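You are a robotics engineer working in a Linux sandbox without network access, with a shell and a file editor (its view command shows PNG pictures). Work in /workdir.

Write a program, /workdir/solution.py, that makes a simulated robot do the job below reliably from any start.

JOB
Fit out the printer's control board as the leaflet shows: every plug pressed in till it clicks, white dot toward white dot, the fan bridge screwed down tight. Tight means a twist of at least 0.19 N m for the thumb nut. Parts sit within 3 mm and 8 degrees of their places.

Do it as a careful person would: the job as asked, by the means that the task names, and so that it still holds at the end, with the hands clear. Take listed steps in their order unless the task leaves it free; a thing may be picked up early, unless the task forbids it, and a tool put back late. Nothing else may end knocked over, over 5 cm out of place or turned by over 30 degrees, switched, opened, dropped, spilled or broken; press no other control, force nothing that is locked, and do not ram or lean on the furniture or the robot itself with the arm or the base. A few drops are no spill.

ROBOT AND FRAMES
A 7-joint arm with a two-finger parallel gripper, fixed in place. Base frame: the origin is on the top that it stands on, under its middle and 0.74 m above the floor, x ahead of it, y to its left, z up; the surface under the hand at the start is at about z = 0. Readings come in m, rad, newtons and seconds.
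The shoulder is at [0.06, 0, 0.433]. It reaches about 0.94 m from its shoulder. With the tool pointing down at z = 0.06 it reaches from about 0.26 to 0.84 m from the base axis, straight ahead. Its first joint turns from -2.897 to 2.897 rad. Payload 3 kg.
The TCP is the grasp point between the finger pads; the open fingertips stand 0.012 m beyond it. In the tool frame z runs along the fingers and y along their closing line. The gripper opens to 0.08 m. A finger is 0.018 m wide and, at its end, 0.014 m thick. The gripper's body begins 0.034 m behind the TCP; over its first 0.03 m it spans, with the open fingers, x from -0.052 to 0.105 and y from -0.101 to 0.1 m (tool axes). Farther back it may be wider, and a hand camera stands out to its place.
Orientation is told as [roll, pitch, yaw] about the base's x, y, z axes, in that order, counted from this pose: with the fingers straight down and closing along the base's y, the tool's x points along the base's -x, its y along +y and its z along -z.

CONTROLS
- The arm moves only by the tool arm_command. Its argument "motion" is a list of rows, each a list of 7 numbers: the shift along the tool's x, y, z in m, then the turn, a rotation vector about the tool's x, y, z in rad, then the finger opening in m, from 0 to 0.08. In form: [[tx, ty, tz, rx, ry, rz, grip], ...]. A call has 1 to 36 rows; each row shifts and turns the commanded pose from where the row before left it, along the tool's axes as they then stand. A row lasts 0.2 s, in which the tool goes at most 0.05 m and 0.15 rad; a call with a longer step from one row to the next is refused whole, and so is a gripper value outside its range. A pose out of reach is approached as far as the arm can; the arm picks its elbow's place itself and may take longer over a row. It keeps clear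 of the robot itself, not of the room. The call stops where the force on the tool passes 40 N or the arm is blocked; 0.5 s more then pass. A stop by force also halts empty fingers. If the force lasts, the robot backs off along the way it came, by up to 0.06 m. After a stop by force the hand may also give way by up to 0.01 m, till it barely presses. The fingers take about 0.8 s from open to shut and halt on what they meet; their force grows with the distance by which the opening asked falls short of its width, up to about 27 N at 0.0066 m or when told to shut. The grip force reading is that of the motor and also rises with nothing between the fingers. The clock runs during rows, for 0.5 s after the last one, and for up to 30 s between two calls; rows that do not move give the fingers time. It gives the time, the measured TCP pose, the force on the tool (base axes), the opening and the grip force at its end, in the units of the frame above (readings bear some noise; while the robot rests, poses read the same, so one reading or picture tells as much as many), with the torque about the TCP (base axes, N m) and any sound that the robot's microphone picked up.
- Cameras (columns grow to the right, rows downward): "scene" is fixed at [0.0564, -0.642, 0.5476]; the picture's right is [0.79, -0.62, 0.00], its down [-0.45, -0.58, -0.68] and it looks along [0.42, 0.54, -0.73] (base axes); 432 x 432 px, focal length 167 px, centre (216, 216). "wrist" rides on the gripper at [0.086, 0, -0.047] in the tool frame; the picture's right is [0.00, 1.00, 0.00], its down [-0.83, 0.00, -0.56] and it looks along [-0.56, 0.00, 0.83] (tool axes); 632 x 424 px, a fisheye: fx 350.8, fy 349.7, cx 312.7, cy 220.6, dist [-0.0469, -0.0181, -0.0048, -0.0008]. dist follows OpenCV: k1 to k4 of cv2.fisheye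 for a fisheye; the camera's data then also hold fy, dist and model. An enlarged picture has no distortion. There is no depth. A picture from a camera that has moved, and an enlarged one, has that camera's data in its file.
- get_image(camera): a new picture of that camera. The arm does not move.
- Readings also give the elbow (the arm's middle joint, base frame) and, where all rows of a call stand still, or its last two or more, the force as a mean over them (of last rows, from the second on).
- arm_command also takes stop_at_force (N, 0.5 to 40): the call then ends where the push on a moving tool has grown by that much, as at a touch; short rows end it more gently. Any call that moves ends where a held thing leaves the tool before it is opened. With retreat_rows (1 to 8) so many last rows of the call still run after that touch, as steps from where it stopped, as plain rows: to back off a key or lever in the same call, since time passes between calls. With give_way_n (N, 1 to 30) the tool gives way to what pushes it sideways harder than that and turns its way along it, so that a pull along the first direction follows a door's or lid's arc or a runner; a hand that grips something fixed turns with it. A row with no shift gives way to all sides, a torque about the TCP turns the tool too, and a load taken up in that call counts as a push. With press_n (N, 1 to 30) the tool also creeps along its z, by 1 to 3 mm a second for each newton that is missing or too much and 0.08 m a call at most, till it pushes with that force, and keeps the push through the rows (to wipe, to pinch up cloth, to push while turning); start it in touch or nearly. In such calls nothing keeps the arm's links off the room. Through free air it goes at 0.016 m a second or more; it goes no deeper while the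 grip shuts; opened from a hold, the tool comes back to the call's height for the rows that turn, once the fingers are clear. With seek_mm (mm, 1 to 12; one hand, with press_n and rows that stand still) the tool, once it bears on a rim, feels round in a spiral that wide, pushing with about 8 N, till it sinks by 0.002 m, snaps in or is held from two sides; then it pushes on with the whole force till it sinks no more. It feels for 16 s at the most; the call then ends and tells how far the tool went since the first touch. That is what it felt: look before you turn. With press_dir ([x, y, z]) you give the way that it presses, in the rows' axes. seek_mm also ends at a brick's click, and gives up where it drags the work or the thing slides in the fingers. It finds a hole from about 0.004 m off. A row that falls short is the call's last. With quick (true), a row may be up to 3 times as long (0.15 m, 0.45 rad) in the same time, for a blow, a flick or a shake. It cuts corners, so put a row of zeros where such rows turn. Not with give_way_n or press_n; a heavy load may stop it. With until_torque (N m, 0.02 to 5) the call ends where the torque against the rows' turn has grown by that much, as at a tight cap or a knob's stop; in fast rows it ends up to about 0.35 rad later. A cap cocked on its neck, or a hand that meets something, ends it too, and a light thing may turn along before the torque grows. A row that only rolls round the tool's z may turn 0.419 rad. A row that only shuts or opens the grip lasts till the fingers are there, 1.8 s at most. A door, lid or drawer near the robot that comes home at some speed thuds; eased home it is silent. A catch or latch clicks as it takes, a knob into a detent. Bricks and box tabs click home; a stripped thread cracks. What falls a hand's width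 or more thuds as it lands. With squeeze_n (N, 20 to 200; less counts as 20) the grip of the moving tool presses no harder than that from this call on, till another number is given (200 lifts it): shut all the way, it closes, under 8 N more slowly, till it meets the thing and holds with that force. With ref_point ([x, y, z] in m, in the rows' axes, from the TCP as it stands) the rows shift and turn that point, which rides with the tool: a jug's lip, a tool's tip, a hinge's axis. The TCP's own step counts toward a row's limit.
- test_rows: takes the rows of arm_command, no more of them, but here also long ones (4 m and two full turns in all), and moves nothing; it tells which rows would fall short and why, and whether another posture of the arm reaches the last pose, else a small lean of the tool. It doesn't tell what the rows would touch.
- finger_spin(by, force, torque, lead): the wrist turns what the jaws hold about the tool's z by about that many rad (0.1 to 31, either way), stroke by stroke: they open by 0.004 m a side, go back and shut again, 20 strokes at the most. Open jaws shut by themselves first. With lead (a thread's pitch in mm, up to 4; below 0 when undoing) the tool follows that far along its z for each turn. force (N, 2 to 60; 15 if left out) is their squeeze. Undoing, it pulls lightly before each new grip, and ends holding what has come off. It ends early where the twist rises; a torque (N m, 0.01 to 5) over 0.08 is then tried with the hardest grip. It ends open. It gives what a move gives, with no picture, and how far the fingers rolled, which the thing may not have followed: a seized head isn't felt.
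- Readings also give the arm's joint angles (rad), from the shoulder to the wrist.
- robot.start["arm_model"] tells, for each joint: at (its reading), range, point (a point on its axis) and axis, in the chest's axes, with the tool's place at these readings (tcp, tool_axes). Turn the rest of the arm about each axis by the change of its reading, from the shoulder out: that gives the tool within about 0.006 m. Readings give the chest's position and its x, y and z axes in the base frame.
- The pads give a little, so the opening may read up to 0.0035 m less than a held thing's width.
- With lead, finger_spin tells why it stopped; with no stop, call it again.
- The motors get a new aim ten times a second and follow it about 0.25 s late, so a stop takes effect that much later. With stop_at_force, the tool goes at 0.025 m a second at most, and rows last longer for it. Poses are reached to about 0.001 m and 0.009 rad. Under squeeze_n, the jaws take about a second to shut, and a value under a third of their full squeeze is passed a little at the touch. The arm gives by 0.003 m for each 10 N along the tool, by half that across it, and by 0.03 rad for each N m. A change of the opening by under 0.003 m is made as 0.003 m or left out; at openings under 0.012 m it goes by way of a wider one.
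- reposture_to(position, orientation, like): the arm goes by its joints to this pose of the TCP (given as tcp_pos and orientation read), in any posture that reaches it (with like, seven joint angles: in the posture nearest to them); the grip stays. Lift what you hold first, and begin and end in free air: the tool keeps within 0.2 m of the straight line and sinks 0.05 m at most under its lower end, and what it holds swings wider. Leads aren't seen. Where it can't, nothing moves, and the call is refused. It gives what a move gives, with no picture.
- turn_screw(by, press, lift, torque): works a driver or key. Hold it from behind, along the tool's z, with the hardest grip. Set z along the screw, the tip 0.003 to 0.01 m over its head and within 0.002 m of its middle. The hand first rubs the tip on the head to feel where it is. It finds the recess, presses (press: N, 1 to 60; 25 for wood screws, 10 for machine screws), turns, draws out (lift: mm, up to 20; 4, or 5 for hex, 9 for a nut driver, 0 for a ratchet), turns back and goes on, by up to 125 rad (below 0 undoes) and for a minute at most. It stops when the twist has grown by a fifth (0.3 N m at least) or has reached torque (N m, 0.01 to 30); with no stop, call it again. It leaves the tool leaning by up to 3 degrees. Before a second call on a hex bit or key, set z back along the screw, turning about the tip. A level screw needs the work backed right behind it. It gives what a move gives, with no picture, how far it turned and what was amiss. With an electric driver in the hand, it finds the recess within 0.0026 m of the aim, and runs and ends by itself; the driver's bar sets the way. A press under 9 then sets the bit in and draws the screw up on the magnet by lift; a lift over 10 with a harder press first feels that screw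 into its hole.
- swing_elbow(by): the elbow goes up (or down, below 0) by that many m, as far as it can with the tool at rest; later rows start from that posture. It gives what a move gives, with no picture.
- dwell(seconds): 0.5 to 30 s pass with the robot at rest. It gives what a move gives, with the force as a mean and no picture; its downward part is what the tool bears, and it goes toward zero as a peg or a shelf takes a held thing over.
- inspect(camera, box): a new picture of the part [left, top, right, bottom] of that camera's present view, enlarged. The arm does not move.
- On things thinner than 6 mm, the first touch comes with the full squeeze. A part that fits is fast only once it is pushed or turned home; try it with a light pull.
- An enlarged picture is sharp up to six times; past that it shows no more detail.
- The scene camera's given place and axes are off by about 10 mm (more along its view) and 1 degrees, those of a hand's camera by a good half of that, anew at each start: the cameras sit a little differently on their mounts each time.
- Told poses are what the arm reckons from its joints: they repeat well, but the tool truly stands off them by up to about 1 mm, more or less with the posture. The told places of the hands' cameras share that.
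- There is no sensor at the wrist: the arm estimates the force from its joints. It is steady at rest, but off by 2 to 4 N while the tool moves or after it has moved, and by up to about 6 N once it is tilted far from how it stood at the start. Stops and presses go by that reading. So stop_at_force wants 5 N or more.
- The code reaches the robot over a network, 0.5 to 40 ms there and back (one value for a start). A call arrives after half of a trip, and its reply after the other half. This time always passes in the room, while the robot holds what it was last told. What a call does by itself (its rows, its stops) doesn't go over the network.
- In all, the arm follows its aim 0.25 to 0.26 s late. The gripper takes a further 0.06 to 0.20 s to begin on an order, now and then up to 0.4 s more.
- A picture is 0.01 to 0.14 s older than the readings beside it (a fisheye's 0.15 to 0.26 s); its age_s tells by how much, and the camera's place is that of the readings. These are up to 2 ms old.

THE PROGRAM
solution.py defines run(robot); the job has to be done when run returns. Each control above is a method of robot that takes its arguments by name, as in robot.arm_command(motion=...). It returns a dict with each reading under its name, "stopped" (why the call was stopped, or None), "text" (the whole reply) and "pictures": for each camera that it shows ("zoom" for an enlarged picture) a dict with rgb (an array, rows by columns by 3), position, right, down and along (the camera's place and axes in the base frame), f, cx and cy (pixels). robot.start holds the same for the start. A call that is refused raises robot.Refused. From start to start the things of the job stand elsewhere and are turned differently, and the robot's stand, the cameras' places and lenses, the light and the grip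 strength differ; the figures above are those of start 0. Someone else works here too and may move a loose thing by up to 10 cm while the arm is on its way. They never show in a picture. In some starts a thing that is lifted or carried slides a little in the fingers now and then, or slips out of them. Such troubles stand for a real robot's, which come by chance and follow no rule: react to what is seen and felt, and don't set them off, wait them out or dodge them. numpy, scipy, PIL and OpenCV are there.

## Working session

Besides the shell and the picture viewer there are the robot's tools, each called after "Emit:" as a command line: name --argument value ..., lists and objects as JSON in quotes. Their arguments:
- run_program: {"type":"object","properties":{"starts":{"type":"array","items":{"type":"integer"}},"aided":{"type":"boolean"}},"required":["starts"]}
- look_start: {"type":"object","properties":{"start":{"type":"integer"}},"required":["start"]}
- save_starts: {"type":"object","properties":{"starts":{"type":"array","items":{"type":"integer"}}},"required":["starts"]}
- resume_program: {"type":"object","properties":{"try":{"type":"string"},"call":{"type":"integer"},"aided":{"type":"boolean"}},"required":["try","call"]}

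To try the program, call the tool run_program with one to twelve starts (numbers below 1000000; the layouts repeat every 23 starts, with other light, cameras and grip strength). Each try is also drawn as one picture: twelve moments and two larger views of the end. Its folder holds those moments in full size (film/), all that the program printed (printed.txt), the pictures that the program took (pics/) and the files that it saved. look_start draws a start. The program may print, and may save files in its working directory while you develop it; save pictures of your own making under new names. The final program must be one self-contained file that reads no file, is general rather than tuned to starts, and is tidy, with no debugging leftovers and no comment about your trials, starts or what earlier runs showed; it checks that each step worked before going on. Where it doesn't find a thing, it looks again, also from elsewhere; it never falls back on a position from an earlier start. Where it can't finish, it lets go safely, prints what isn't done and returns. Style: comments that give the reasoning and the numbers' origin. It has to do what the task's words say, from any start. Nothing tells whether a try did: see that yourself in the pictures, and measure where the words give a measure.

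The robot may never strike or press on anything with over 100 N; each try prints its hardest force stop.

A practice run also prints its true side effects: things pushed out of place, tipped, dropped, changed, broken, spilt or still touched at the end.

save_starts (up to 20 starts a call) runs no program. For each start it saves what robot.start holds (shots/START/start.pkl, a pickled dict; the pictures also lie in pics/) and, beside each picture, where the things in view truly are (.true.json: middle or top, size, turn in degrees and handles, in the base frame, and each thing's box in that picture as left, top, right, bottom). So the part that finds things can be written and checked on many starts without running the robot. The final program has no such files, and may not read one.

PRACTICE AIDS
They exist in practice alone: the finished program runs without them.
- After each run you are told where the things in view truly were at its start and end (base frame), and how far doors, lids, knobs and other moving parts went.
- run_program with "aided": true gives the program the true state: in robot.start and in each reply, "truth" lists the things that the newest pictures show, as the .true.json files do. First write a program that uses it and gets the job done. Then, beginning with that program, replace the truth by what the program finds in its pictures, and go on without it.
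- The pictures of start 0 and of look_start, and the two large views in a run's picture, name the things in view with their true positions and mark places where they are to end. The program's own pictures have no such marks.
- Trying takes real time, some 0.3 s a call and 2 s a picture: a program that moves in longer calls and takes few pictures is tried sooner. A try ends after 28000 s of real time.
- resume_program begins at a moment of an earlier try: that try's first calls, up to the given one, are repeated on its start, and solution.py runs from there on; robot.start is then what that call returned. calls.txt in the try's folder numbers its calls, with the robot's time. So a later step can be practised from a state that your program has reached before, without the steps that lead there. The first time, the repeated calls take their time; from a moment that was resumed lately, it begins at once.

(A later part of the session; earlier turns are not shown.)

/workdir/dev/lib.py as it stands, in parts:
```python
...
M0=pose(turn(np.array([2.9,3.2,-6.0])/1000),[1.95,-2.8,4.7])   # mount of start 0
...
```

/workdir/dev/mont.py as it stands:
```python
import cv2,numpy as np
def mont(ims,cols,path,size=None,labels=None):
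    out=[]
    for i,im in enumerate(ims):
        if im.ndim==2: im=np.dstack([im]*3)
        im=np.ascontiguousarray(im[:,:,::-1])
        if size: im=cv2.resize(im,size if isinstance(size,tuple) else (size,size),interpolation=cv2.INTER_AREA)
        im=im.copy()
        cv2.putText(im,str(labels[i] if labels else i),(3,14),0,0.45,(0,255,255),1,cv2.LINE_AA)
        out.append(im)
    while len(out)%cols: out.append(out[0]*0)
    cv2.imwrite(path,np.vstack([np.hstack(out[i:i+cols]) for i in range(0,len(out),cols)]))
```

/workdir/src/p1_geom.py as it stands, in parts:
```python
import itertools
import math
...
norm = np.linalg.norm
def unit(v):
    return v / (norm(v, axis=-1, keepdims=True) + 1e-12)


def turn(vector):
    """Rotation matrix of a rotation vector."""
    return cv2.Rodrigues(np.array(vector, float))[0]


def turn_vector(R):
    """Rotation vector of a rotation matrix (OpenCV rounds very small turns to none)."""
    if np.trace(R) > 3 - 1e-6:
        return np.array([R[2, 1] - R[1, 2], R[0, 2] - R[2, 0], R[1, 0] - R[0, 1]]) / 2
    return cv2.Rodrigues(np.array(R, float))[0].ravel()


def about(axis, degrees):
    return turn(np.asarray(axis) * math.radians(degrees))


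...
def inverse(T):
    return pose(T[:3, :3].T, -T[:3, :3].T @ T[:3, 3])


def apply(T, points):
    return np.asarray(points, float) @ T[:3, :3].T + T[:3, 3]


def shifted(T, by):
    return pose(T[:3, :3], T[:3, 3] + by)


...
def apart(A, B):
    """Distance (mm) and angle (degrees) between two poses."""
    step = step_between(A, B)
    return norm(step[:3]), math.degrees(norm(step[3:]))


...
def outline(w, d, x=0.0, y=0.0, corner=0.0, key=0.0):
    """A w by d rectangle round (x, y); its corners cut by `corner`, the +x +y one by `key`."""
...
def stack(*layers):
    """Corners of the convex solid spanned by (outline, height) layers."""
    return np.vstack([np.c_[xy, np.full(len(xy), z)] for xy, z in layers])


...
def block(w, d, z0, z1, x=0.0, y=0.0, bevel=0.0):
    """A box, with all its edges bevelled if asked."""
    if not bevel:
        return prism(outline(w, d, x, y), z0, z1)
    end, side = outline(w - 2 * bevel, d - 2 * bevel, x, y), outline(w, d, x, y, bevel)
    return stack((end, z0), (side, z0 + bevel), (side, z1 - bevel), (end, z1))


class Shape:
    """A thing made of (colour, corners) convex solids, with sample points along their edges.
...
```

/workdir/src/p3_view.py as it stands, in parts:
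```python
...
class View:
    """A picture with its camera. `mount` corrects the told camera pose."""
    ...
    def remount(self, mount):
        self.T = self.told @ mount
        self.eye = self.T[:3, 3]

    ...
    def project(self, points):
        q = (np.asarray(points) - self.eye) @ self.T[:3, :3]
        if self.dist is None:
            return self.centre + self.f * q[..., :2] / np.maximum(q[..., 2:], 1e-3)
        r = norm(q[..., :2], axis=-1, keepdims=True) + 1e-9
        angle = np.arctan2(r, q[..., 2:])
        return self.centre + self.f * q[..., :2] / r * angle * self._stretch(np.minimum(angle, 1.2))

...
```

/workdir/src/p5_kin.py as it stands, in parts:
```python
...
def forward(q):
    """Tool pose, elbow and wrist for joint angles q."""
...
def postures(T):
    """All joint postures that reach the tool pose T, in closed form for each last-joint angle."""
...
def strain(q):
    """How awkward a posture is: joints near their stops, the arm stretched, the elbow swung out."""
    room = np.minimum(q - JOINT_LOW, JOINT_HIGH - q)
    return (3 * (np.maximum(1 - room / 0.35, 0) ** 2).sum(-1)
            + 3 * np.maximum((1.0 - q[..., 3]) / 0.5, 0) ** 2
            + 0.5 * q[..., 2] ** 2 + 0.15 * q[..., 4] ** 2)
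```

```bash
cd /workdir
cat > src/p6_coll.py <<'EOF'
# ----------------------------------------------------------------------------------------------
# Clearance between the robot and the room. A box is a row: centre, axes (by columns), half
# sizes, and a padding all round.
# ----------------------------------------------------------------------------------------------

def box(low, high, padding=0.0, T=np.eye(4)):
    low, high = np.array(low, float), np.array(high, float)
    return np.r_[apply(T, (low + high) / 2), T[:3, :3].ravel(), abs(high - low) / 2, padding]


def placed(boxes, T):
    out = boxes.copy()
    out[:, :3] = apply(T, boxes[:, :3])
    out[:, 3:12] = (T[:3, :3] @ boxes[:, 3:12].reshape(-1, 3, 3)).reshape(-1, 9)
    return out


def gap(first, second, enough=25.0):
    """The smallest gap between two sets of boxes, by separating axes; at most `enough`."""
    A, B = first[:, 3:12].reshape(-1, 3, 3), second[:, 3:12].reshape(-1, 3, 3)
    A2, B2 = A * first[:, None, 12:15], B * second[:, None, 12:15]
    rough = (abs(first[:, None, :3] - second[:, :3]) - abs(A2).sum(2)[:, None] - abs(B2).sum(2)).max(2)
    padding = first[:, None, 15] + second[:, 15]
    i, j = np.nonzero(rough - padding < enough)
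    if not len(i):
        return enough
    a, b = A[i].transpose(0, 2, 1), B[j].transpose(0, 2, 1)
    between = first[i, :3] - second[j, :3]
    crossed = np.cross(a[:, :, None], b[:, None]).reshape(-1, 9, 3) + 1e-6 * a[:, :1]
    axes = unit(np.concatenate([a, b, crossed, between[:, None] + 1e-6], 1))
    gaps = abs(axes @ between[..., None])[..., 0] - abs(axes @ np.concatenate([A2[i], B2[j]], 2)).sum(2)
    return min(enough, (gaps.max(1) - padding[i, j]).min())


# The hand in the tool frame, measured in enlarged side views of it.
TIP, FINGER_HALF = 12.3, 9.3
HAND = np.array([
    box((-21, -102, -52), (21, 102, -34), 2), box((-26, -103, -75), (26, 103, -52), 2),
    box((-32, -104, -126), (32, 104, -75), 2),
    box((-52, -17, -83), (-26, 17, -45), 2),                                # block opposite the camera
    box((-12, -13, -12), (12, 13, 12), 2, pose(about(Y, -34.3), (92, 0, -66))),   # camera
    box((26, -7, -100), (85, 7, -68), 2),                                   # its bracket
    box((-25, -85, -150), (25, 85, -120), 20), box((0, 0, -245), (0, 0, -170), 54)])

# The table; the plate that the arm stands on, which overhangs it; the arm's own trunk.
TABLE = np.array([box((-2000, -2000, -100), (2000, 2000, 0))])
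STAND = np.array([box((-300, -130, 72), (147, 222, 103), 4), box((-300, -95, 0), (100, 185, 72)),
                  box((-20, 0, 100), (60, 0, 170), 75), box((60, 0, 100), (60, 0, 440), 75)])


def fingers(opening, closed=None):
    """The fingers at this opening, or all that they sweep in closing from there to `closed`."""
    inner, outer = (opening if closed is None else closed) / 2, opening / 2
    steps = ((FINGER_HALF, 14.5, -8, TIP), (10.5, 21, -18, -8), (10.5, 27, -34, -18))
    return np.array([[0, side * (inner + outer + thick) / 2, (z0 + z1) / 2, *np.eye(3).ravel(),
                      half, (outer + thick - inner) / 2, (z1 - z0) / 2, 0]
                     for half, thick, z0, z1 in steps for side in (-1, 1)])


def forearm(q):
    """The tool pose for joint angles q, and boxes round the forearm and the wrist's cross joint."""
    T, elbow, wrist = forward(q)
    across = unit(np.cross(T[:3, 2], T[:3, 3] - wrist))
    along = unit(elbow - wrist - across * ((elbow - wrist) @ across))
    frame = pose(np.c_[np.cross(across, along), across, along], wrist)
    return T, np.array([box((0, -70, 0), (0, 70, 130), 58, frame), box((0, 0, 130), (0, 0, 390), 85, frame)])
EOF
cat > src/p7_arm.py <<'EOF'
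# ----------------------------------------------------------------------------------------------
# Moving the arm and taking pictures
# ----------------------------------------------------------------------------------------------

CAMERA_AT = np.array([86.0, 0, -47])        # in the tool frame
CAMERA_ALONG = np.array([-0.5637, 0, 0.826])
SHARPEST = 6.0                              # enlargement beyond which no more detail shows


class Mishap(Exception):
    """A step did not work out; the caller looks at what is there now and plans again."""


class Arm:
    def __init__(self, robot):
        self.robot = robot
        self.reading = robot.start
        self.aim = self.pose                # the commanded pose, from which rows count
        self.grip = self.width              # the commanded opening
        self.load = np.zeros((0, 16))       # boxes of what is held, in the tool frame
        self.mount = np.eye(4)
        self.heard = ""
        self.obstacles = lambda: np.vstack([TABLE, STAND])
        self.wide = View(robot.start["pictures"]["wrist"])
        self.camera_in_tool = inverse(self.pose) @ self.wide.told

    @property
    def pose(self):
        roll, pitch, yaw = self.reading["orientation"]
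        return pose(turn(yaw * Z) @ turn(pitch * Y) @ turn(roll * X) @ FINGERS_DOWN,
                    1000 * np.array(self.reading["tcp_pos"]))

    @property
    def joints(self):
        return np.array(self.reading["joint angles"])

    @property
    def width(self):
        return 1000 * self.reading["width"]

    @property
    def force(self):
        return np.array(self.reading["contact_force"])

    def call(self, control, **arguments):
        """Run a control that moves; gives why it stopped early, or None."""
        self.reading = getattr(self.robot, control)(**arguments)
        self.heard += " ".join(line for line in self.reading["text"].splitlines() if "sound" in line or "hear" in line)
        if self.reading["stopped"]:
            self.aim = self.pose
        return self.reading["stopped"]

    def line(self, goal, step=25.0, **options):
        """Move straight to the pose `goal`, `step` mm a row."""
        distance, angle = apart(self.aim, goal)
        n = min(36, max(1, math.ceil(distance / step), math.ceil(angle / 7)))
        shift = (goal[:3, 3] - self.aim[:3, 3]) / n
        spin = turn_vector(self.aim[:3, :3].T @ goal[:3, :3]) / n
        rows = [[*(shift @ self.aim[:3, :3] @ turn(i * spin) / 1000), *spin, self.grip / 1000] for i in range(n)]
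        self.aim = goal
        return self.call("arm_command", motion=np.array(rows).tolist(), **options)

    def shift(self, by, step=25.0, **options):
        return self.line(shifted(self.aim, by), step, **options)

    def rest(self, rows=1, **options):
        return self.call("arm_command", motion=[[0, 0, 0, 0, 0, 0, float(self.grip) / 1000]] * rows, **options)

    def set_grip(self, opening):
        if abs(opening - self.grip) > 0.1:
            self.grip = opening
            self.rest()

    def body(self, opening=None):
        """Boxes of all that rides with the tool."""
        return np.vstack([HAND, fingers(max(self.grip, self.width) if opening is None else opening), self.load])

    def best_posture(self, T, obstacles, near=None, pull=0.25):
        """The easiest posture for T whose forearm is clear, and its cost; or (None, inf)."""
        options = postures(T)
        near = self.joints if near is None else near
        costs = strain(options) + pull * norm(options - near, axis=1)
        for i in np.argsort(costs)[:40:8]:
            if gap(forearm(options[i])[1], obstacles, 5) > 0:
                return options[i], costs[i]
        return None, math.inf

    def _leg_ok(self, a, b, body, obstacles, room):
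        """Whether the joint-space line from a to b is clear and stays near the tool's straight line."""
        n = max(3, math.ceil(abs(b - a).max() / 0.05))
        start, end = forward(a)[0][:3, 3], forward(b)[0][:3, 3]
        for share in sorted(np.arange(1, n + 1) / n, key=lambda s: (s * 4) % 1):
            T, links = forearm(a + share * (b - a))
            bulge = norm(T[:3, 3] - start - share * (end - start))
            if bulge > (70 if len(self.load) else 150) or T[2, 3] < min(start[2], end[2]) - 40:
                return False
            if gap(np.vstack([placed(body, T), links]), obstacles, room) < room:
                return False
        return True

    def _legs(self, a, b, check, depth):
        """Postures that lead from a to b, halving the way and pulling its middle onto the line."""
        if check(a, b):
            return [b]
        if depth == 0:
            return None
        middle = (a + b) / 2
        ends = np.array([forward(q)[0][:3, 3] - SHOULDER for q in (a, b)])
        point = ends.mean(0)
        point[:2] *= max(1, min(norm(ends[:, :2], axis=1).mean(), 330) / norm(point[:2]))   # round the trunk
        options = postures(pose(forward(middle)[0][:3, :3], point + SHOULDER + 5 * depth * Z))
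        if len(options) and abs(options - middle).max(1).min() < 0.8:
            middle = options[norm(options - middle, axis=1).argmin()]
        first = self._legs(a, middle, check, depth - 1)
        second = first and self._legs(middle, b, check, depth - 1)
        return first + second if second else None

    def route(self, start, goal):
        """The lowest clear list of postures from `start` to `goal`, or None."""
        body, obstacles = self.body(), self.obstacles()
        ends = [gap(np.vstack([placed(body, T), links]), obstacles) for T, links in map(forearm, (start, goal))]
        room = min(12, 0.6 * min(ends) - 1 if min(ends) > 0 else min(ends) - 1)

        def raised(q, level):
            T = forward(q)[0]
            out = (T[:3, 3] - SHOULDER) * [1, 1, 0]
            rise = max(0, level - T[2, 3])
            inward = np.clip(norm(out) - np.clip(norm(out), 350, 650), -rise, rise)
            options = postures(shifted(T, rise * Z - inward * unit(out)))
            return options[norm(options - q, axis=1).argmin()] if rise and len(options) else q

        for level, depth in ((0, 2), (110, 2), (170, 3), (260, 3), (380, 3)):
            stops, path = [start, raised(start, level), raised(goal, level), goal], []
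            for a, b in zip(stops, stops[1:]):
                if a is not b:
                    legs = self._legs(a, b, lambda p, q: self._leg_ok(p, q, body, obstacles, room), depth)
                    if legs is None:
                        break
                    path += legs
            else:
                return path
        return None

    def travel(self, goal, posture=None):
        """Go to the pose `goal` through free air."""
        if posture is None:
            posture = self.best_posture(goal, self.obstacles())[0]
        path = posture is not None and self.route(self.joints, posture)
        if not path:
            raise Mishap("no clear way to the next pose")
        for q in path:
            self.aim = goal if q is path[-1] else forward(q)[0]
            R = self.aim[:3, :3] @ FINGERS_DOWN
            angles = [math.atan2(R[2, 1], R[2, 2]), -math.asin(np.clip(R[2, 0], -1, 1)), math.atan2(R[1, 0], R[0, 0])]
            try:
                stopped = self.call("reposture_to", position=(self.aim[:3, 3] / 1000).tolist(),
                                    orientation=angles, like=q.tolist())
            except self.robot.Refused as refusal:
                self.aim, stopped = self.pose, str(refusal)
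            if stopped:
                raise Mishap(stopped)

    def sight(self, tool=None):
        """The wrist camera at this tool pose, as a view that is good for its geometry only."""
        view = copy.copy(self.wide)
        view.told = (self.pose if tool is None else tool) @ self.camera_in_tool
        view.remount(self.mount)
        return view

    def picture(self):
        view = View(self.robot.get_image(camera="wrist")["pictures"]["wrist"], self.mount)
        view.screens = [(finger_shape(self.width), self.pose)]
        return view

    def close_up(self, points, wide=None):
        """An enlarged picture that takes in these points: the wrist's, or that of the view `wide`."""
        camera, mount = ("scene", np.eye(4)) if wide else ("wrist", self.mount)
        wide = wide or self.sight()
        pixels, size = wide.project(points), np.array(wide.rgb.shape[1::-1])
        middle = np.clip((pixels.min(0) + pixels.max(0)) / 2, 20, size - 20)
        half = max(np.ptp(pixels, axis=0).max() / 2, 0.42 * size[0] / SHARPEST)
        window = np.r_[np.maximum(middle - half, 0), np.minimum(middle + half, size)].round().astype(int)
        view = View(self.robot.inspect(camera=camera, box=window.tolist())["pictures"]["zoom"], mount)
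        view.screens = [(finger_shape(self.width), self.pose)]
        return view
EOF
sed -i 's/^import itertools/import copy\nimport functools\nimport itertools/' src/p1_geom.py
cat > src/p2_things.py <<'EOF'
def finger_shape(opening):
    """The fingers as they hide things from the wrist camera (tool frame)."""
    solids = []
    for side in (-1, 1):
        y = side * (opening / 2 + 7)
        solids += [("any", block(18.5, 14.5, -7, 12.5, 0, y)),
                   ("any", stack((outline(20, 8, 0, y + side * 4), -7), (outline(22, 16, 0, y + side * 13), -34)))]
    return Shape(solids, spacing=50)
EOF
cat > solution.py <<'EOF'
import sys,time; sys.path.insert(0,'/workdir/dev')
from lib import *
def run(robot):
    a=Arm(robot); a.mount=M0
    B=pose(about(Z,-45),[424.5,-283.3,0])
    a.obstacles=lambda:np.vstack([TABLE,STAND,box((-400,-290,0),(400,150,60),0,B),box((-160,130,0),(320,400,280),0,B)])
    a.set_grip(20)
    for pit in (-30,-45,-52,-58,-64,25,32,38,44):
        T=pose(about(Z,-135 if pit>0 else -45)@about(Y,pit)@FINGERS_DOWN,apply(B,[120,-380,90]))
        if pit>0: T=pose(about(Z,-45)@about(Y,pit)@FINGERS_DOWN,apply(B,[120,-380,90]))
        t=time.time()
        try: a.travel(T)
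        except Mishap as e: print(pit,e); continue
        g=gap(placed(a.body(),T),TABLE,200)
        a.shift(-(g-14)*Z)
        s=a.shift(-24*Z,1.5,stop_at_force=5); a.rest(2)
        P=a.pose
        print(pit,'z',P[2,3],'gaps',np.array([gap(placed(b[None],P),TABLE,200)+b[15] for b in a.body()[[0,2,3,4,8]]]),a.force,a.reading['wrist_torque'],a.joints,bool(s),round(time.time()-t,1))
        a.line(T)
EOF
```

```text
(no output)
```

Emit:
run_program --starts '[0]' --aided true

```text
start 0: the program ran to its end; ended at 66 s after 43 calls; force stops 0; side effects: none; picture: runs/009_start0/film.png
truly, at the start (base frame, m): fan bridge middle [0.331, -0.376, 0.007], turned -45.0 degrees; white spacer middle [0.411, -0.045, 0.017], turned -120.0 degrees; white spacer middle [0.495, -0.465, 0.017], turned 52.0 degrees; blue motor driver middle [0.222, -0.271, 0.008], turned 120.0 degrees; blue motor driver middle [0.339, -0.178, 0.011], turned 153.0 degrees; blue motor driver middle [0.293, -0.046, 0.008], turned -70.0 degrees; blue motor driver middle [0.171, -0.203, 0.014], turned -59.0 degrees; gold motor driver middle [0.371, -0.142, 0.009], turned 135.0 degrees; green terminal plug middle [0.233, -0.466, 0.008], turned 148.0 degrees; green terminal plug middle [0.577, -0.649, 0.008], turned -82.0 degrees; green terminal plug middle [0.288, -0.58, 0.008], turned -158.0 degrees; red fuse middle [0.477, -0.518, 0.003], turned -81.0 degrees; yellow fuse middle [0.536, -0.25, 0.003], turned 57.0 degrees; orange relay middle [0.245, 0.028, 0.009], turned 149.0 degrees; wireless module middle [0.694, -0.477, 0.026], turned -50.0 degrees; teal firmware stick middle [0.625, -0.502, 0.027], turned -50.0 degrees
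truly, at the end (base frame, m): fan bridge middle [0.331, -0.376, 0.007], turned -45.0 degrees; white spacer middle [0.495, -0.465, 0.017], turned 52.0 degrees; blue motor driver middle [0.222, -0.271, 0.008], turned 120.0 degrees; blue motor driver middle [0.339, -0.178, 0.011], turned 153.0 degrees; blue motor driver middle [0.293, -0.046, 0.008], turned -70.0 degrees; blue motor driver middle [0.171, -0.203, 0.014], turned -59.0 degrees; gold motor driver middle [0.371, -0.142, 0.009], turned 135.0 degrees; green terminal plug middle [0.233, -0.466, 0.008], turned 148.0 degrees; green terminal plug middle [0.288, -0.58, 0.008], turned -158.0 degrees; red fuse middle [0.477, -0.518, 0.003], turned -81.0 degrees; orange relay middle [0.245, 0.028, 0.009], turned 149.0 degrees; thumb nut middle [0.118, -0.389, 0.007], turned 56.0 degrees; thumb nut middle [0.33, -0.478, 0.007], turned 105.0 degrees; plug holder middle [0.623, -0.445, 0.006], turned -50.0 degrees
-30 z 15.299999999999999 gaps [34.04 64.09 67.23 10.58 -0.06] [ 0.7 -1.2  0.3] [0.05, 0.15, -0.02] [-1.74  1.14  0.42  1.81 -0.01 -0.14 -0.83] True 3.0
-45 z 32.300000000000004 gaps [41.62 62.96 82.55  0.24 17.02] [ 1.8 -1.1 -1. ] [-0.11, 0.14, 0.02] [-2.    1.3   0.62  1.86 -0.3  -0.35 -0.84] True 2.6
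-52 z 44.1 gaps [48.82 65.73 92.46  0.32 29.17] [ 2.4 -1.4  1.7] [0.2, 0.23, -0.04] [-2.13  1.41  0.75  1.89 -0.32 -0.41 -1.  ] True 2.5
-58 z 55.4 gaps [ 55.71  68.32 101.41   0.48  40.94] [ 1.2 -0.4 -1.2] [0.17, 0.08, -0.03] [-2.22  1.5   0.81  1.89 -0.46 -0.44 -1.  ] True 2.5
-64 z 67.8 gaps [ 63.56  71.64 110.85   0.4   54.08] [ 2.3  0.2 -1.4] [0.05, 0.1, -0.12] [-1.53  0.93  0.15  1.82  2.33  0.74 -2.92] True 4.2
25 z 14.8 gaps [36.78 69.33 33.7  99.63 -0.27] [-1.8 -0.7  0.8] [-0.05, -0.25, 0.22] [-1.1   1.29 -0.22  1.07  0.04  1.19 -0.45] True 3.5
32 z 15.2 gaps [ 32.68  61.73  25.99 107.22  -0.24] [-1.3 -0.1  3. ] [-0.04, -0.46, 0.22] [-1.15  1.44 -0.18  0.77 -0.04  1.45 -0.41] True 2.5
38 z 48.5 gaps [ 62.48  88.13  52.17 144.33  33.08] [-1.8 -0.6  1.1] [0.22, -0.39, 0.07] [-1.14  1.57 -0.24  0.46 -0.02  1.73 -0.43] False 2.3
44 no clear way to the next pose
```

```bash
cd /workdir; ls; wc -l src/*.py dev/*.py; ls runs
```

```text
dev
pics
runs
shots
solution.py
src
start0
  181 src/p1_geom.py
    8 src/p2_things.py
  148 src/p3_view.py
   89 src/p4_find.py
   77 src/p5_kin.py
   66 src/p6_coll.py
  185 src/p7_arm.py
   46 dev/ex.py
   47 dev/lib.py
   43 dev/models.py
   12 dev/mont.py
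   65 dev/t_ba.py
   38 dev/t_board.py
   53 dev/t_board2.py
   18 dev/t_col.py
   20 dev/t_fk.py
   23 dev/t_parts.py
   16 dev/t_rect.py
 1135 total
003_start0
004_start0
005_start0
006_start0
007_start0
008_start0
009_start0
```

```bash
cd /workdir; cat src/p1_geom.py src/p2_things.py src/p3_view.py
```

```text
import copy
import functools
import itertools
import math

import cv2
import numpy as np
from scipy.optimize import least_squares
from scipy.spatial import ConvexHull

# ----------------------------------------------------------------------------------------------
# Geometry. Lengths are in mm and poses are 4x4 matrices; metres appear only in robot calls.
# ----------------------------------------------------------------------------------------------

X, Y, Z = np.eye(3)
norm = np.linalg.norm


def unit(v):
    return v / (norm(v, axis=-1, keepdims=True) + 1e-12)


def turn(vector):
    """Rotation matrix of a rotation vector."""
    return cv2.Rodrigues(np.array(vector, float))[0]


def turn_vector(R):
    """Rotation vector of a rotation matrix (OpenCV rounds very small turns to none)."""
    if np.trace(R) > 3 - 1e-6:
        return np.array([R[2, 1] - R[1, 2], R[0, 2] - R[2, 0], R[1, 0] - R[0, 1]]) / 2
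    return cv2.Rodrigues(np.array(R, float))[0].ravel()


def about(axis, degrees):
    return turn(np.asarray(axis) * math.radians(degrees))


def pose(R=np.eye(3), p=(0, 0, 0)):
    T = np.eye(4)
    T[:3, :3], T[:3, 3] = R, p
    return T


def inverse(T):
    return pose(T[:3, :3].T, -T[:3, :3].T @ T[:3, 3])


def apply(T, points):
    return np.asarray(points, float) @ T[:3, :3].T + T[:3, 3]


def shifted(T, by):
    return pose(T[:3, :3], T[:3, 3] + by)


def nudged(T, step):
    """T shifted by step[:3] and turned about its own origin by step[3:], in the base's axes."""
    return pose(turn(step[3:]) @ T[:3, :3], T[:3, 3] + step[:3])


def step_between(A, B):
    """The step that nudges A to B."""
    return np.r_[B[:3, 3] - A[:3, 3], turn_vector(B[:3, :3] @ A[:3, :3].T)]


def apart(A, B):
    """Distance (mm) and angle (degrees) between two poses."""
    step = step_between(A, B)
    return norm(step[:3]), math.degrees(norm(step[3:]))


def heading(v):
    return math.degrees(math.atan2(v[1], v[0]))


def angle_between(a, b):
    return math.degrees(math.acos(np.clip(unit(a) @ unit(b), -1, 1)))


def swing(a, b):
    """The smallest rotation that takes direction a to direction b."""
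    axis = np.cross(a, b)
    if norm(axis) < 1e-9:
        axis = np.cross(a, np.eye(3)[np.argmin(abs(a))])
    return about(unit(axis), angle_between(a, b))


def outline(w, d, x=0.0, y=0.0, corner=0.0, key=0.0):
    """A w by d rectangle round (x, y); its corners cut by `corner`, the +x +y one by `key`."""
    points = []
    for sx, sy in ((1, 1), (-1, 1), (-1, -1), (1, -1)):
        cut = key if key and sx == sy == 1 else corner
        points.append((x + sx * (w / 2 - cut), y + sy * d / 2))
        if cut:
            points.append((x + sx * w / 2, y + sy * (d / 2 - cut)))
    return np.array(points)


def circle(r, x=0.0, y=0.0, sides=24):
    a = np.arange(sides) * 2 * math.pi / sides
    return np.c_[x + r * np.cos(a), y + r * np.sin(a)]


def stack(*layers):
    """Corners of the convex solid spanned by (outline, height) layers."""
    return np.vstack([np.c_[xy, np.full(len(xy), z)] for xy, z in layers])


def prism(xy, z0, z1):
    return stack((xy, z0), (xy, z1))


def block(w, d, z0, z1, x=0.0, y=0.0, bevel=0.0):
    """A box, with all its edges bevelled if asked."""
    if not bevel:
        return prism(outline(w, d, x, y), z0, z1)
    end, side = outline(w - 2 * bevel, d - 2 * bevel, x, y), outline(w, d, x, y, bevel)
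    return stack((end, z0), (side, z0 + bevel), (side, z1 - bevel), (end, z1))


class Shape:
    """A thing made of (colour, corners) convex solids, with sample points along their edges.

    `fillers` are solids that hide and colour like the rest, but whose edges aren't looked for.
    """

    def __init__(self, solids, spacing=1.2, fillers=()):
        edged, solids = sum(len(corners) for _, corners in solids), [*solids, *fillers]
        self.colours = [colour for colour, _ in solids]
        self.corners = np.vstack([corners for _, corners in solids])
        self.spans, self.first_face, planes, samples = [], [], [], []
        first = 0
        for _, corners in solids:
            hull = ConvexHull(corners)
            self.spans.append(slice(first, first + len(corners)))
            self.first_face.append(len(planes))
            planes += list(np.unique(hull.equations.round(5), axis=0))
            for i, triangle in enumerate(hull.simplices):
                for k, j in enumerate(hull.neighbors[i]):
                    a, b = np.delete(triangle, k)
                    na, nb = hull.equations[i, :3], hull.equations[j, :3]
                    length = norm(corners[a] - corners[b])
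                    if j > i and na @ nb < 0.9999 and length > 0.45 and first < edged:
                        n = max(1, round(length / spacing))
                        samples += [(first + a, first + b, (m + 0.5) / n, *na, *nb) for m in range(n)]
            first += len(corners)
        samples = np.array(samples)
        self.planes = np.array(planes, np.float32)
        self.ends, self.share = samples[:, :2].astype(int), samples[:, 2:3]
        a, b = self.corners[self.ends[:, 0]], self.corners[self.ends[:, 1]]
        self.points, self.tangents = a + self.share * (b - a), unit(b - a)
        self.side_a, self.side_b = samples[:, 3:6], samples[:, 6:9]
        # Facets that meet at under 25 degrees stand for a round face: only its contour shows.
        self.sharp = (self.side_a * self.side_b).sum(1) < math.cos(math.radians(25))
        self.low, self.high = self.corners.min(0), self.corners.max(0)
        self.middle = (self.low + self.high) / 2

    def crossings(self, origins, directions):
        """Distances at which each ray enters and leaves each solid."""
        height = origins.astype(np.float32) @ self.planes[:, :3].T + self.planes[:, 3]
        rate = directions.astype(np.float32) @ self.planes[:, :3].T + np.float32(1e-9)
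        t = -height / rate
        enter = np.maximum.reduceat(np.where(rate < 0, t, -np.inf), self.first_face, axis=1)
        leave = np.minimum.reduceat(np.where(rate > 0, t, np.inf), self.first_face, axis=1)
        return enter, leave

    def hides(self, points, eye):
        enter, leave = self.crossings(points, unit(eye - points))
        return (leave - np.maximum(enter, 0) > 0.05).any(1)

    def first_hit(self, origins, directions):
        """Index of the solid that each ray meets first, or -1."""
        enter, leave = self.crossings(origins, directions)
        enter[leave <= enter] = np.inf
        return np.where(np.isfinite(enter).any(1), enter.argmin(1), -1)

    def facing_edges(self, eye):
        sight = eye - self.points
        a, b = (sight * self.side_a).sum(1) > 0, (sight * self.side_b).sum(1) > 0
        return np.flatnonzero(np.where(self.sharp, a | b, a ^ b))
def finger_shape(opening):
    """The fingers as they hide things from the wrist camera (tool frame)."""
    solids = []
    for side in (-1, 1):
        y = side * (opening / 2 + 7)
        solids += [("any", block(18.5, 14.5, -7, 12.5, 0, y)),
                   ("any", stack((outline(20, 8, 0, y + side * 4), -7), (outline(22, 16, 0, y + side * 13), -34)))]
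    return Shape(solids, spacing=50)
# ----------------------------------------------------------------------------------------------
# Pictures, and fitting a shape's edges to them
# ----------------------------------------------------------------------------------------------

class View:
    """A picture with its camera. `mount` corrects the told camera pose."""

    def __init__(self, picture, mount=np.eye(4)):
        self.rgb = np.ascontiguousarray(picture["rgb"], np.uint8)
        u, _, vt = np.linalg.svd(np.array([picture[k] for k in ("right", "down", "along")]).T)
        self.told = pose(u @ vt, 1000 * np.array(picture["position"]))
        self.f = np.array([picture["f"], picture.get("fy", picture["f"])])
        self.centre = np.array([picture["cx"], picture["cy"]])
        self.dist = picture.get("dist")
        self.screens = []           # (shape, pose) of things that may hide what is looked for
        self.smooth = cv2.GaussianBlur(self.rgb, (0, 0), 0.7)
        self._tensor = None
        self.remount(mount)

    def remount(self, mount):
        self.T = self.told @ mount
        self.eye = self.T[:3, 3]

    def _stretch(self, angle):
        return 1 + sum(k * angle ** (2 * i + 2) for i, k in enumerate(self.dist))

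    def project(self, points):
        q = (np.asarray(points) - self.eye) @ self.T[:3, :3]
        if self.dist is None:
            return self.centre + self.f * q[..., :2] / np.maximum(q[..., 2:], 1e-3)
        r = norm(q[..., :2], axis=-1, keepdims=True) + 1e-9
        angle = np.arctan2(r, q[..., 2:])
        return self.centre + self.f * q[..., :2] / r * angle * self._stretch(np.minimum(angle, 1.2))

    def rays(self, pixels):
        q = (np.asarray(pixels, float) - self.centre) / self.f
        depth = np.ones_like(q[..., :1])
        if self.dist is not None:
            angle = r = norm(q, axis=-1, keepdims=True) + 1e-9
            for _ in range(12):
                angle = r / self._stretch(np.minimum(angle, 1.2))
            q, depth = q / r * np.sin(angle), np.cos(angle)
        return unit(np.concatenate([q, depth], -1)) @ self.T[:3, :3].T

    def on_level(self, pixels, z):
        """Where the rays through these pixels meet the level z."""
        rays = self.rays(pixels)
        return self.eye + rays * (z - self.eye[2]) / np.minimum(rays[..., 2:], -1e-3)

    def shows(self, points, border=3):
        """Which points are inside the picture and not behind a screen."""
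        u = self.project(points)
        seen = ((u >= border) & (u < np.array(self.rgb.shape[1::-1]) - border)).all(-1)
        for shape, T in self.screens:
            back = inverse(T)
            seen[seen] = ~shape.hides(apply(back, points[seen]), apply(back, self.eye))
        return seen

    @property
    def tensor(self):
        """Colour gradient products (xx, xy, yy), in units of the picture's grain."""
        if self._tensor is None:
            # The root lets edges between dark faces count about as much as bright ones.
            image = cv2.GaussianBlur(np.sqrt(self.rgb.astype(np.float32) + 12), (0, 0), 0.9)
            gx, gy = cv2.Sobel(image, cv2.CV_32F, 1, 0), cv2.Sobel(image, cv2.CV_32F, 0, 1)
            add = np.ones((1, 3), np.float32)
            products = cv2.merge([cv2.transform(p, add) for p in (gx * gx, gx * gy, gy * gy)])
            grain = np.percentile(products[::5, ::5, 0] + products[::5, ::5, 2], 40)
            self._tensor = products / np.float32(grain + 0.03)
        return self._tensor

    def edges_near(self, pixels, normals, sigma):
        """Along each normal: the offset of the picture's edge nearby, and how sure it is (0..1)."""
        reach = int(2.5 * sigma) + 2
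        offsets = np.arange(-reach, reach + 1, dtype=np.float32)
        normals = normals.astype(np.float32)
        grid = pixels[:, None].astype(np.float32) + offsets[:, None] * normals[:, None]
        xx, xy, yy = cv2.split(cv2.remap(self.tensor, grid, None, cv2.INTER_LINEAR))
        nx, ny = normals[:, :1], normals[:, 1:]
        across = np.maximum(nx * nx * xx + 2 * nx * ny * xy + ny * ny * yy, 0)
        # An edge that runs over 25 degrees off the model's counts for nothing.
        power = np.maximum(across - 4.6 * (xx + yy - across), 0)[:, 1:-1]
        r = np.sqrt(across)
        left, here, right = r[:, :-2], r[:, 1:-1], r[:, 2:]
        peak = (here >= left) & (here > right)
        at = offsets[1:-1] + peak * 0.5 * (right - left) / np.maximum(2 * here - left - right, 1e-6)
        weight = peak * power / (power + 12) * np.exp(-0.5 * (at / sigma) ** 2)
        sharpened = weight * weight
        return (sharpened * at).sum(1) / (sharpened.sum(1) + 1e-9), weight.max(1)


def shown_edges(shape, T, view):
    eye = apply(inverse(T), view.eye)
    index = shape.facing_edges(eye)
    index = index[view.shows(apply(T, shape.points[index]))]
    return index[~shape.hides(shape.points[index], eye)]


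def match_edges(shape, T, view, index, sigma):
    """Look for the edge samples `index` within about sigma mm of where the pose T puts them.

    Gives their places, the direction across each edge as the camera sees it, how far along that
    direction the picture has the edge (mm), and how sure that is.
    """
    points = apply(T, shape.points[index])
    sight = points - view.eye
    across = unit(np.cross(sight, shape.tangents[index] @ T[:3, :3].T))
    pixels = view.project(points)
    normals = unit(across @ view.T[:3, :2])
    scale = np.maximum(((view.project(points + 0.1 * across) - pixels) * normals).sum(1) * 10, 0.1)
    offset, sure = view.edges_near(pixels, normals, max(1.0, sigma * float(np.median(scale))))
    return points, across, offset / scale, sure


def fit(shape, T, views, sigmas, prior=None):
    """Move the pose T till the shape's edges lie on those of the pictures.

    The search narrows through `sigmas` (mm). `prior` is a pose and a 6x6 weight that holds the
    fit to it where the pictures tell little. Each camera but the last may shift a little, as told
    places scatter by some 0.3 mm. Gives the pose and the share of edges found.
    """
    size = 3 + 3 * len(views)
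    slips, score = np.zeros((len(views), 3)), 0.0
    for i, sigma in enumerate(sigmas):
        if i % 3 == 0:
            shown = [shown_edges(shape, T, view) for view in views]
        H, g, found = np.zeros((size + 3, size + 3)), np.zeros(size + 3), []
        for k, (view, index) in enumerate(zip(views, shown)):
            if len(index):
                points, across, offset, sure = match_edges(shape, shifted(T, slips[k]), view, index, sigma)
                J = np.c_[across, np.cross(points - T[:3, 3], across), across]
                columns = np.r_[0:6, 6 + 3 * k:9 + 3 * k]
                H[np.ix_(columns, columns)] += J.T @ (J * sure[:, None])
                g[columns] += J.T @ (sure * offset)
                found.append(sure)
        if sum(map(len, found)) < 12:
            return T, 0.0
        H[6:, 6:] += 8 * np.eye(size - 3)
        g[6:] -= 8 * slips.ravel()
        if prior:
            H[:6, :6] += prior[1]
            g[:6] += prior[1] @ step_between(T, prior[0])
        # While matches are loose, damping keeps the badly seen directions from running away.
        H[:6, :6] += np.diag([1, 1, 1, 100, 100, 100]) * (0.01 + 2 * min(sigma, 1) ** 2)
        step = np.linalg.solve(H[:size, :size], g[:size])
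        T, score = nudged(T, step[:6]), float(np.concatenate(found).mean())
        slips[:-1] += step[6:].reshape(-1, 3)
    return T, score
```

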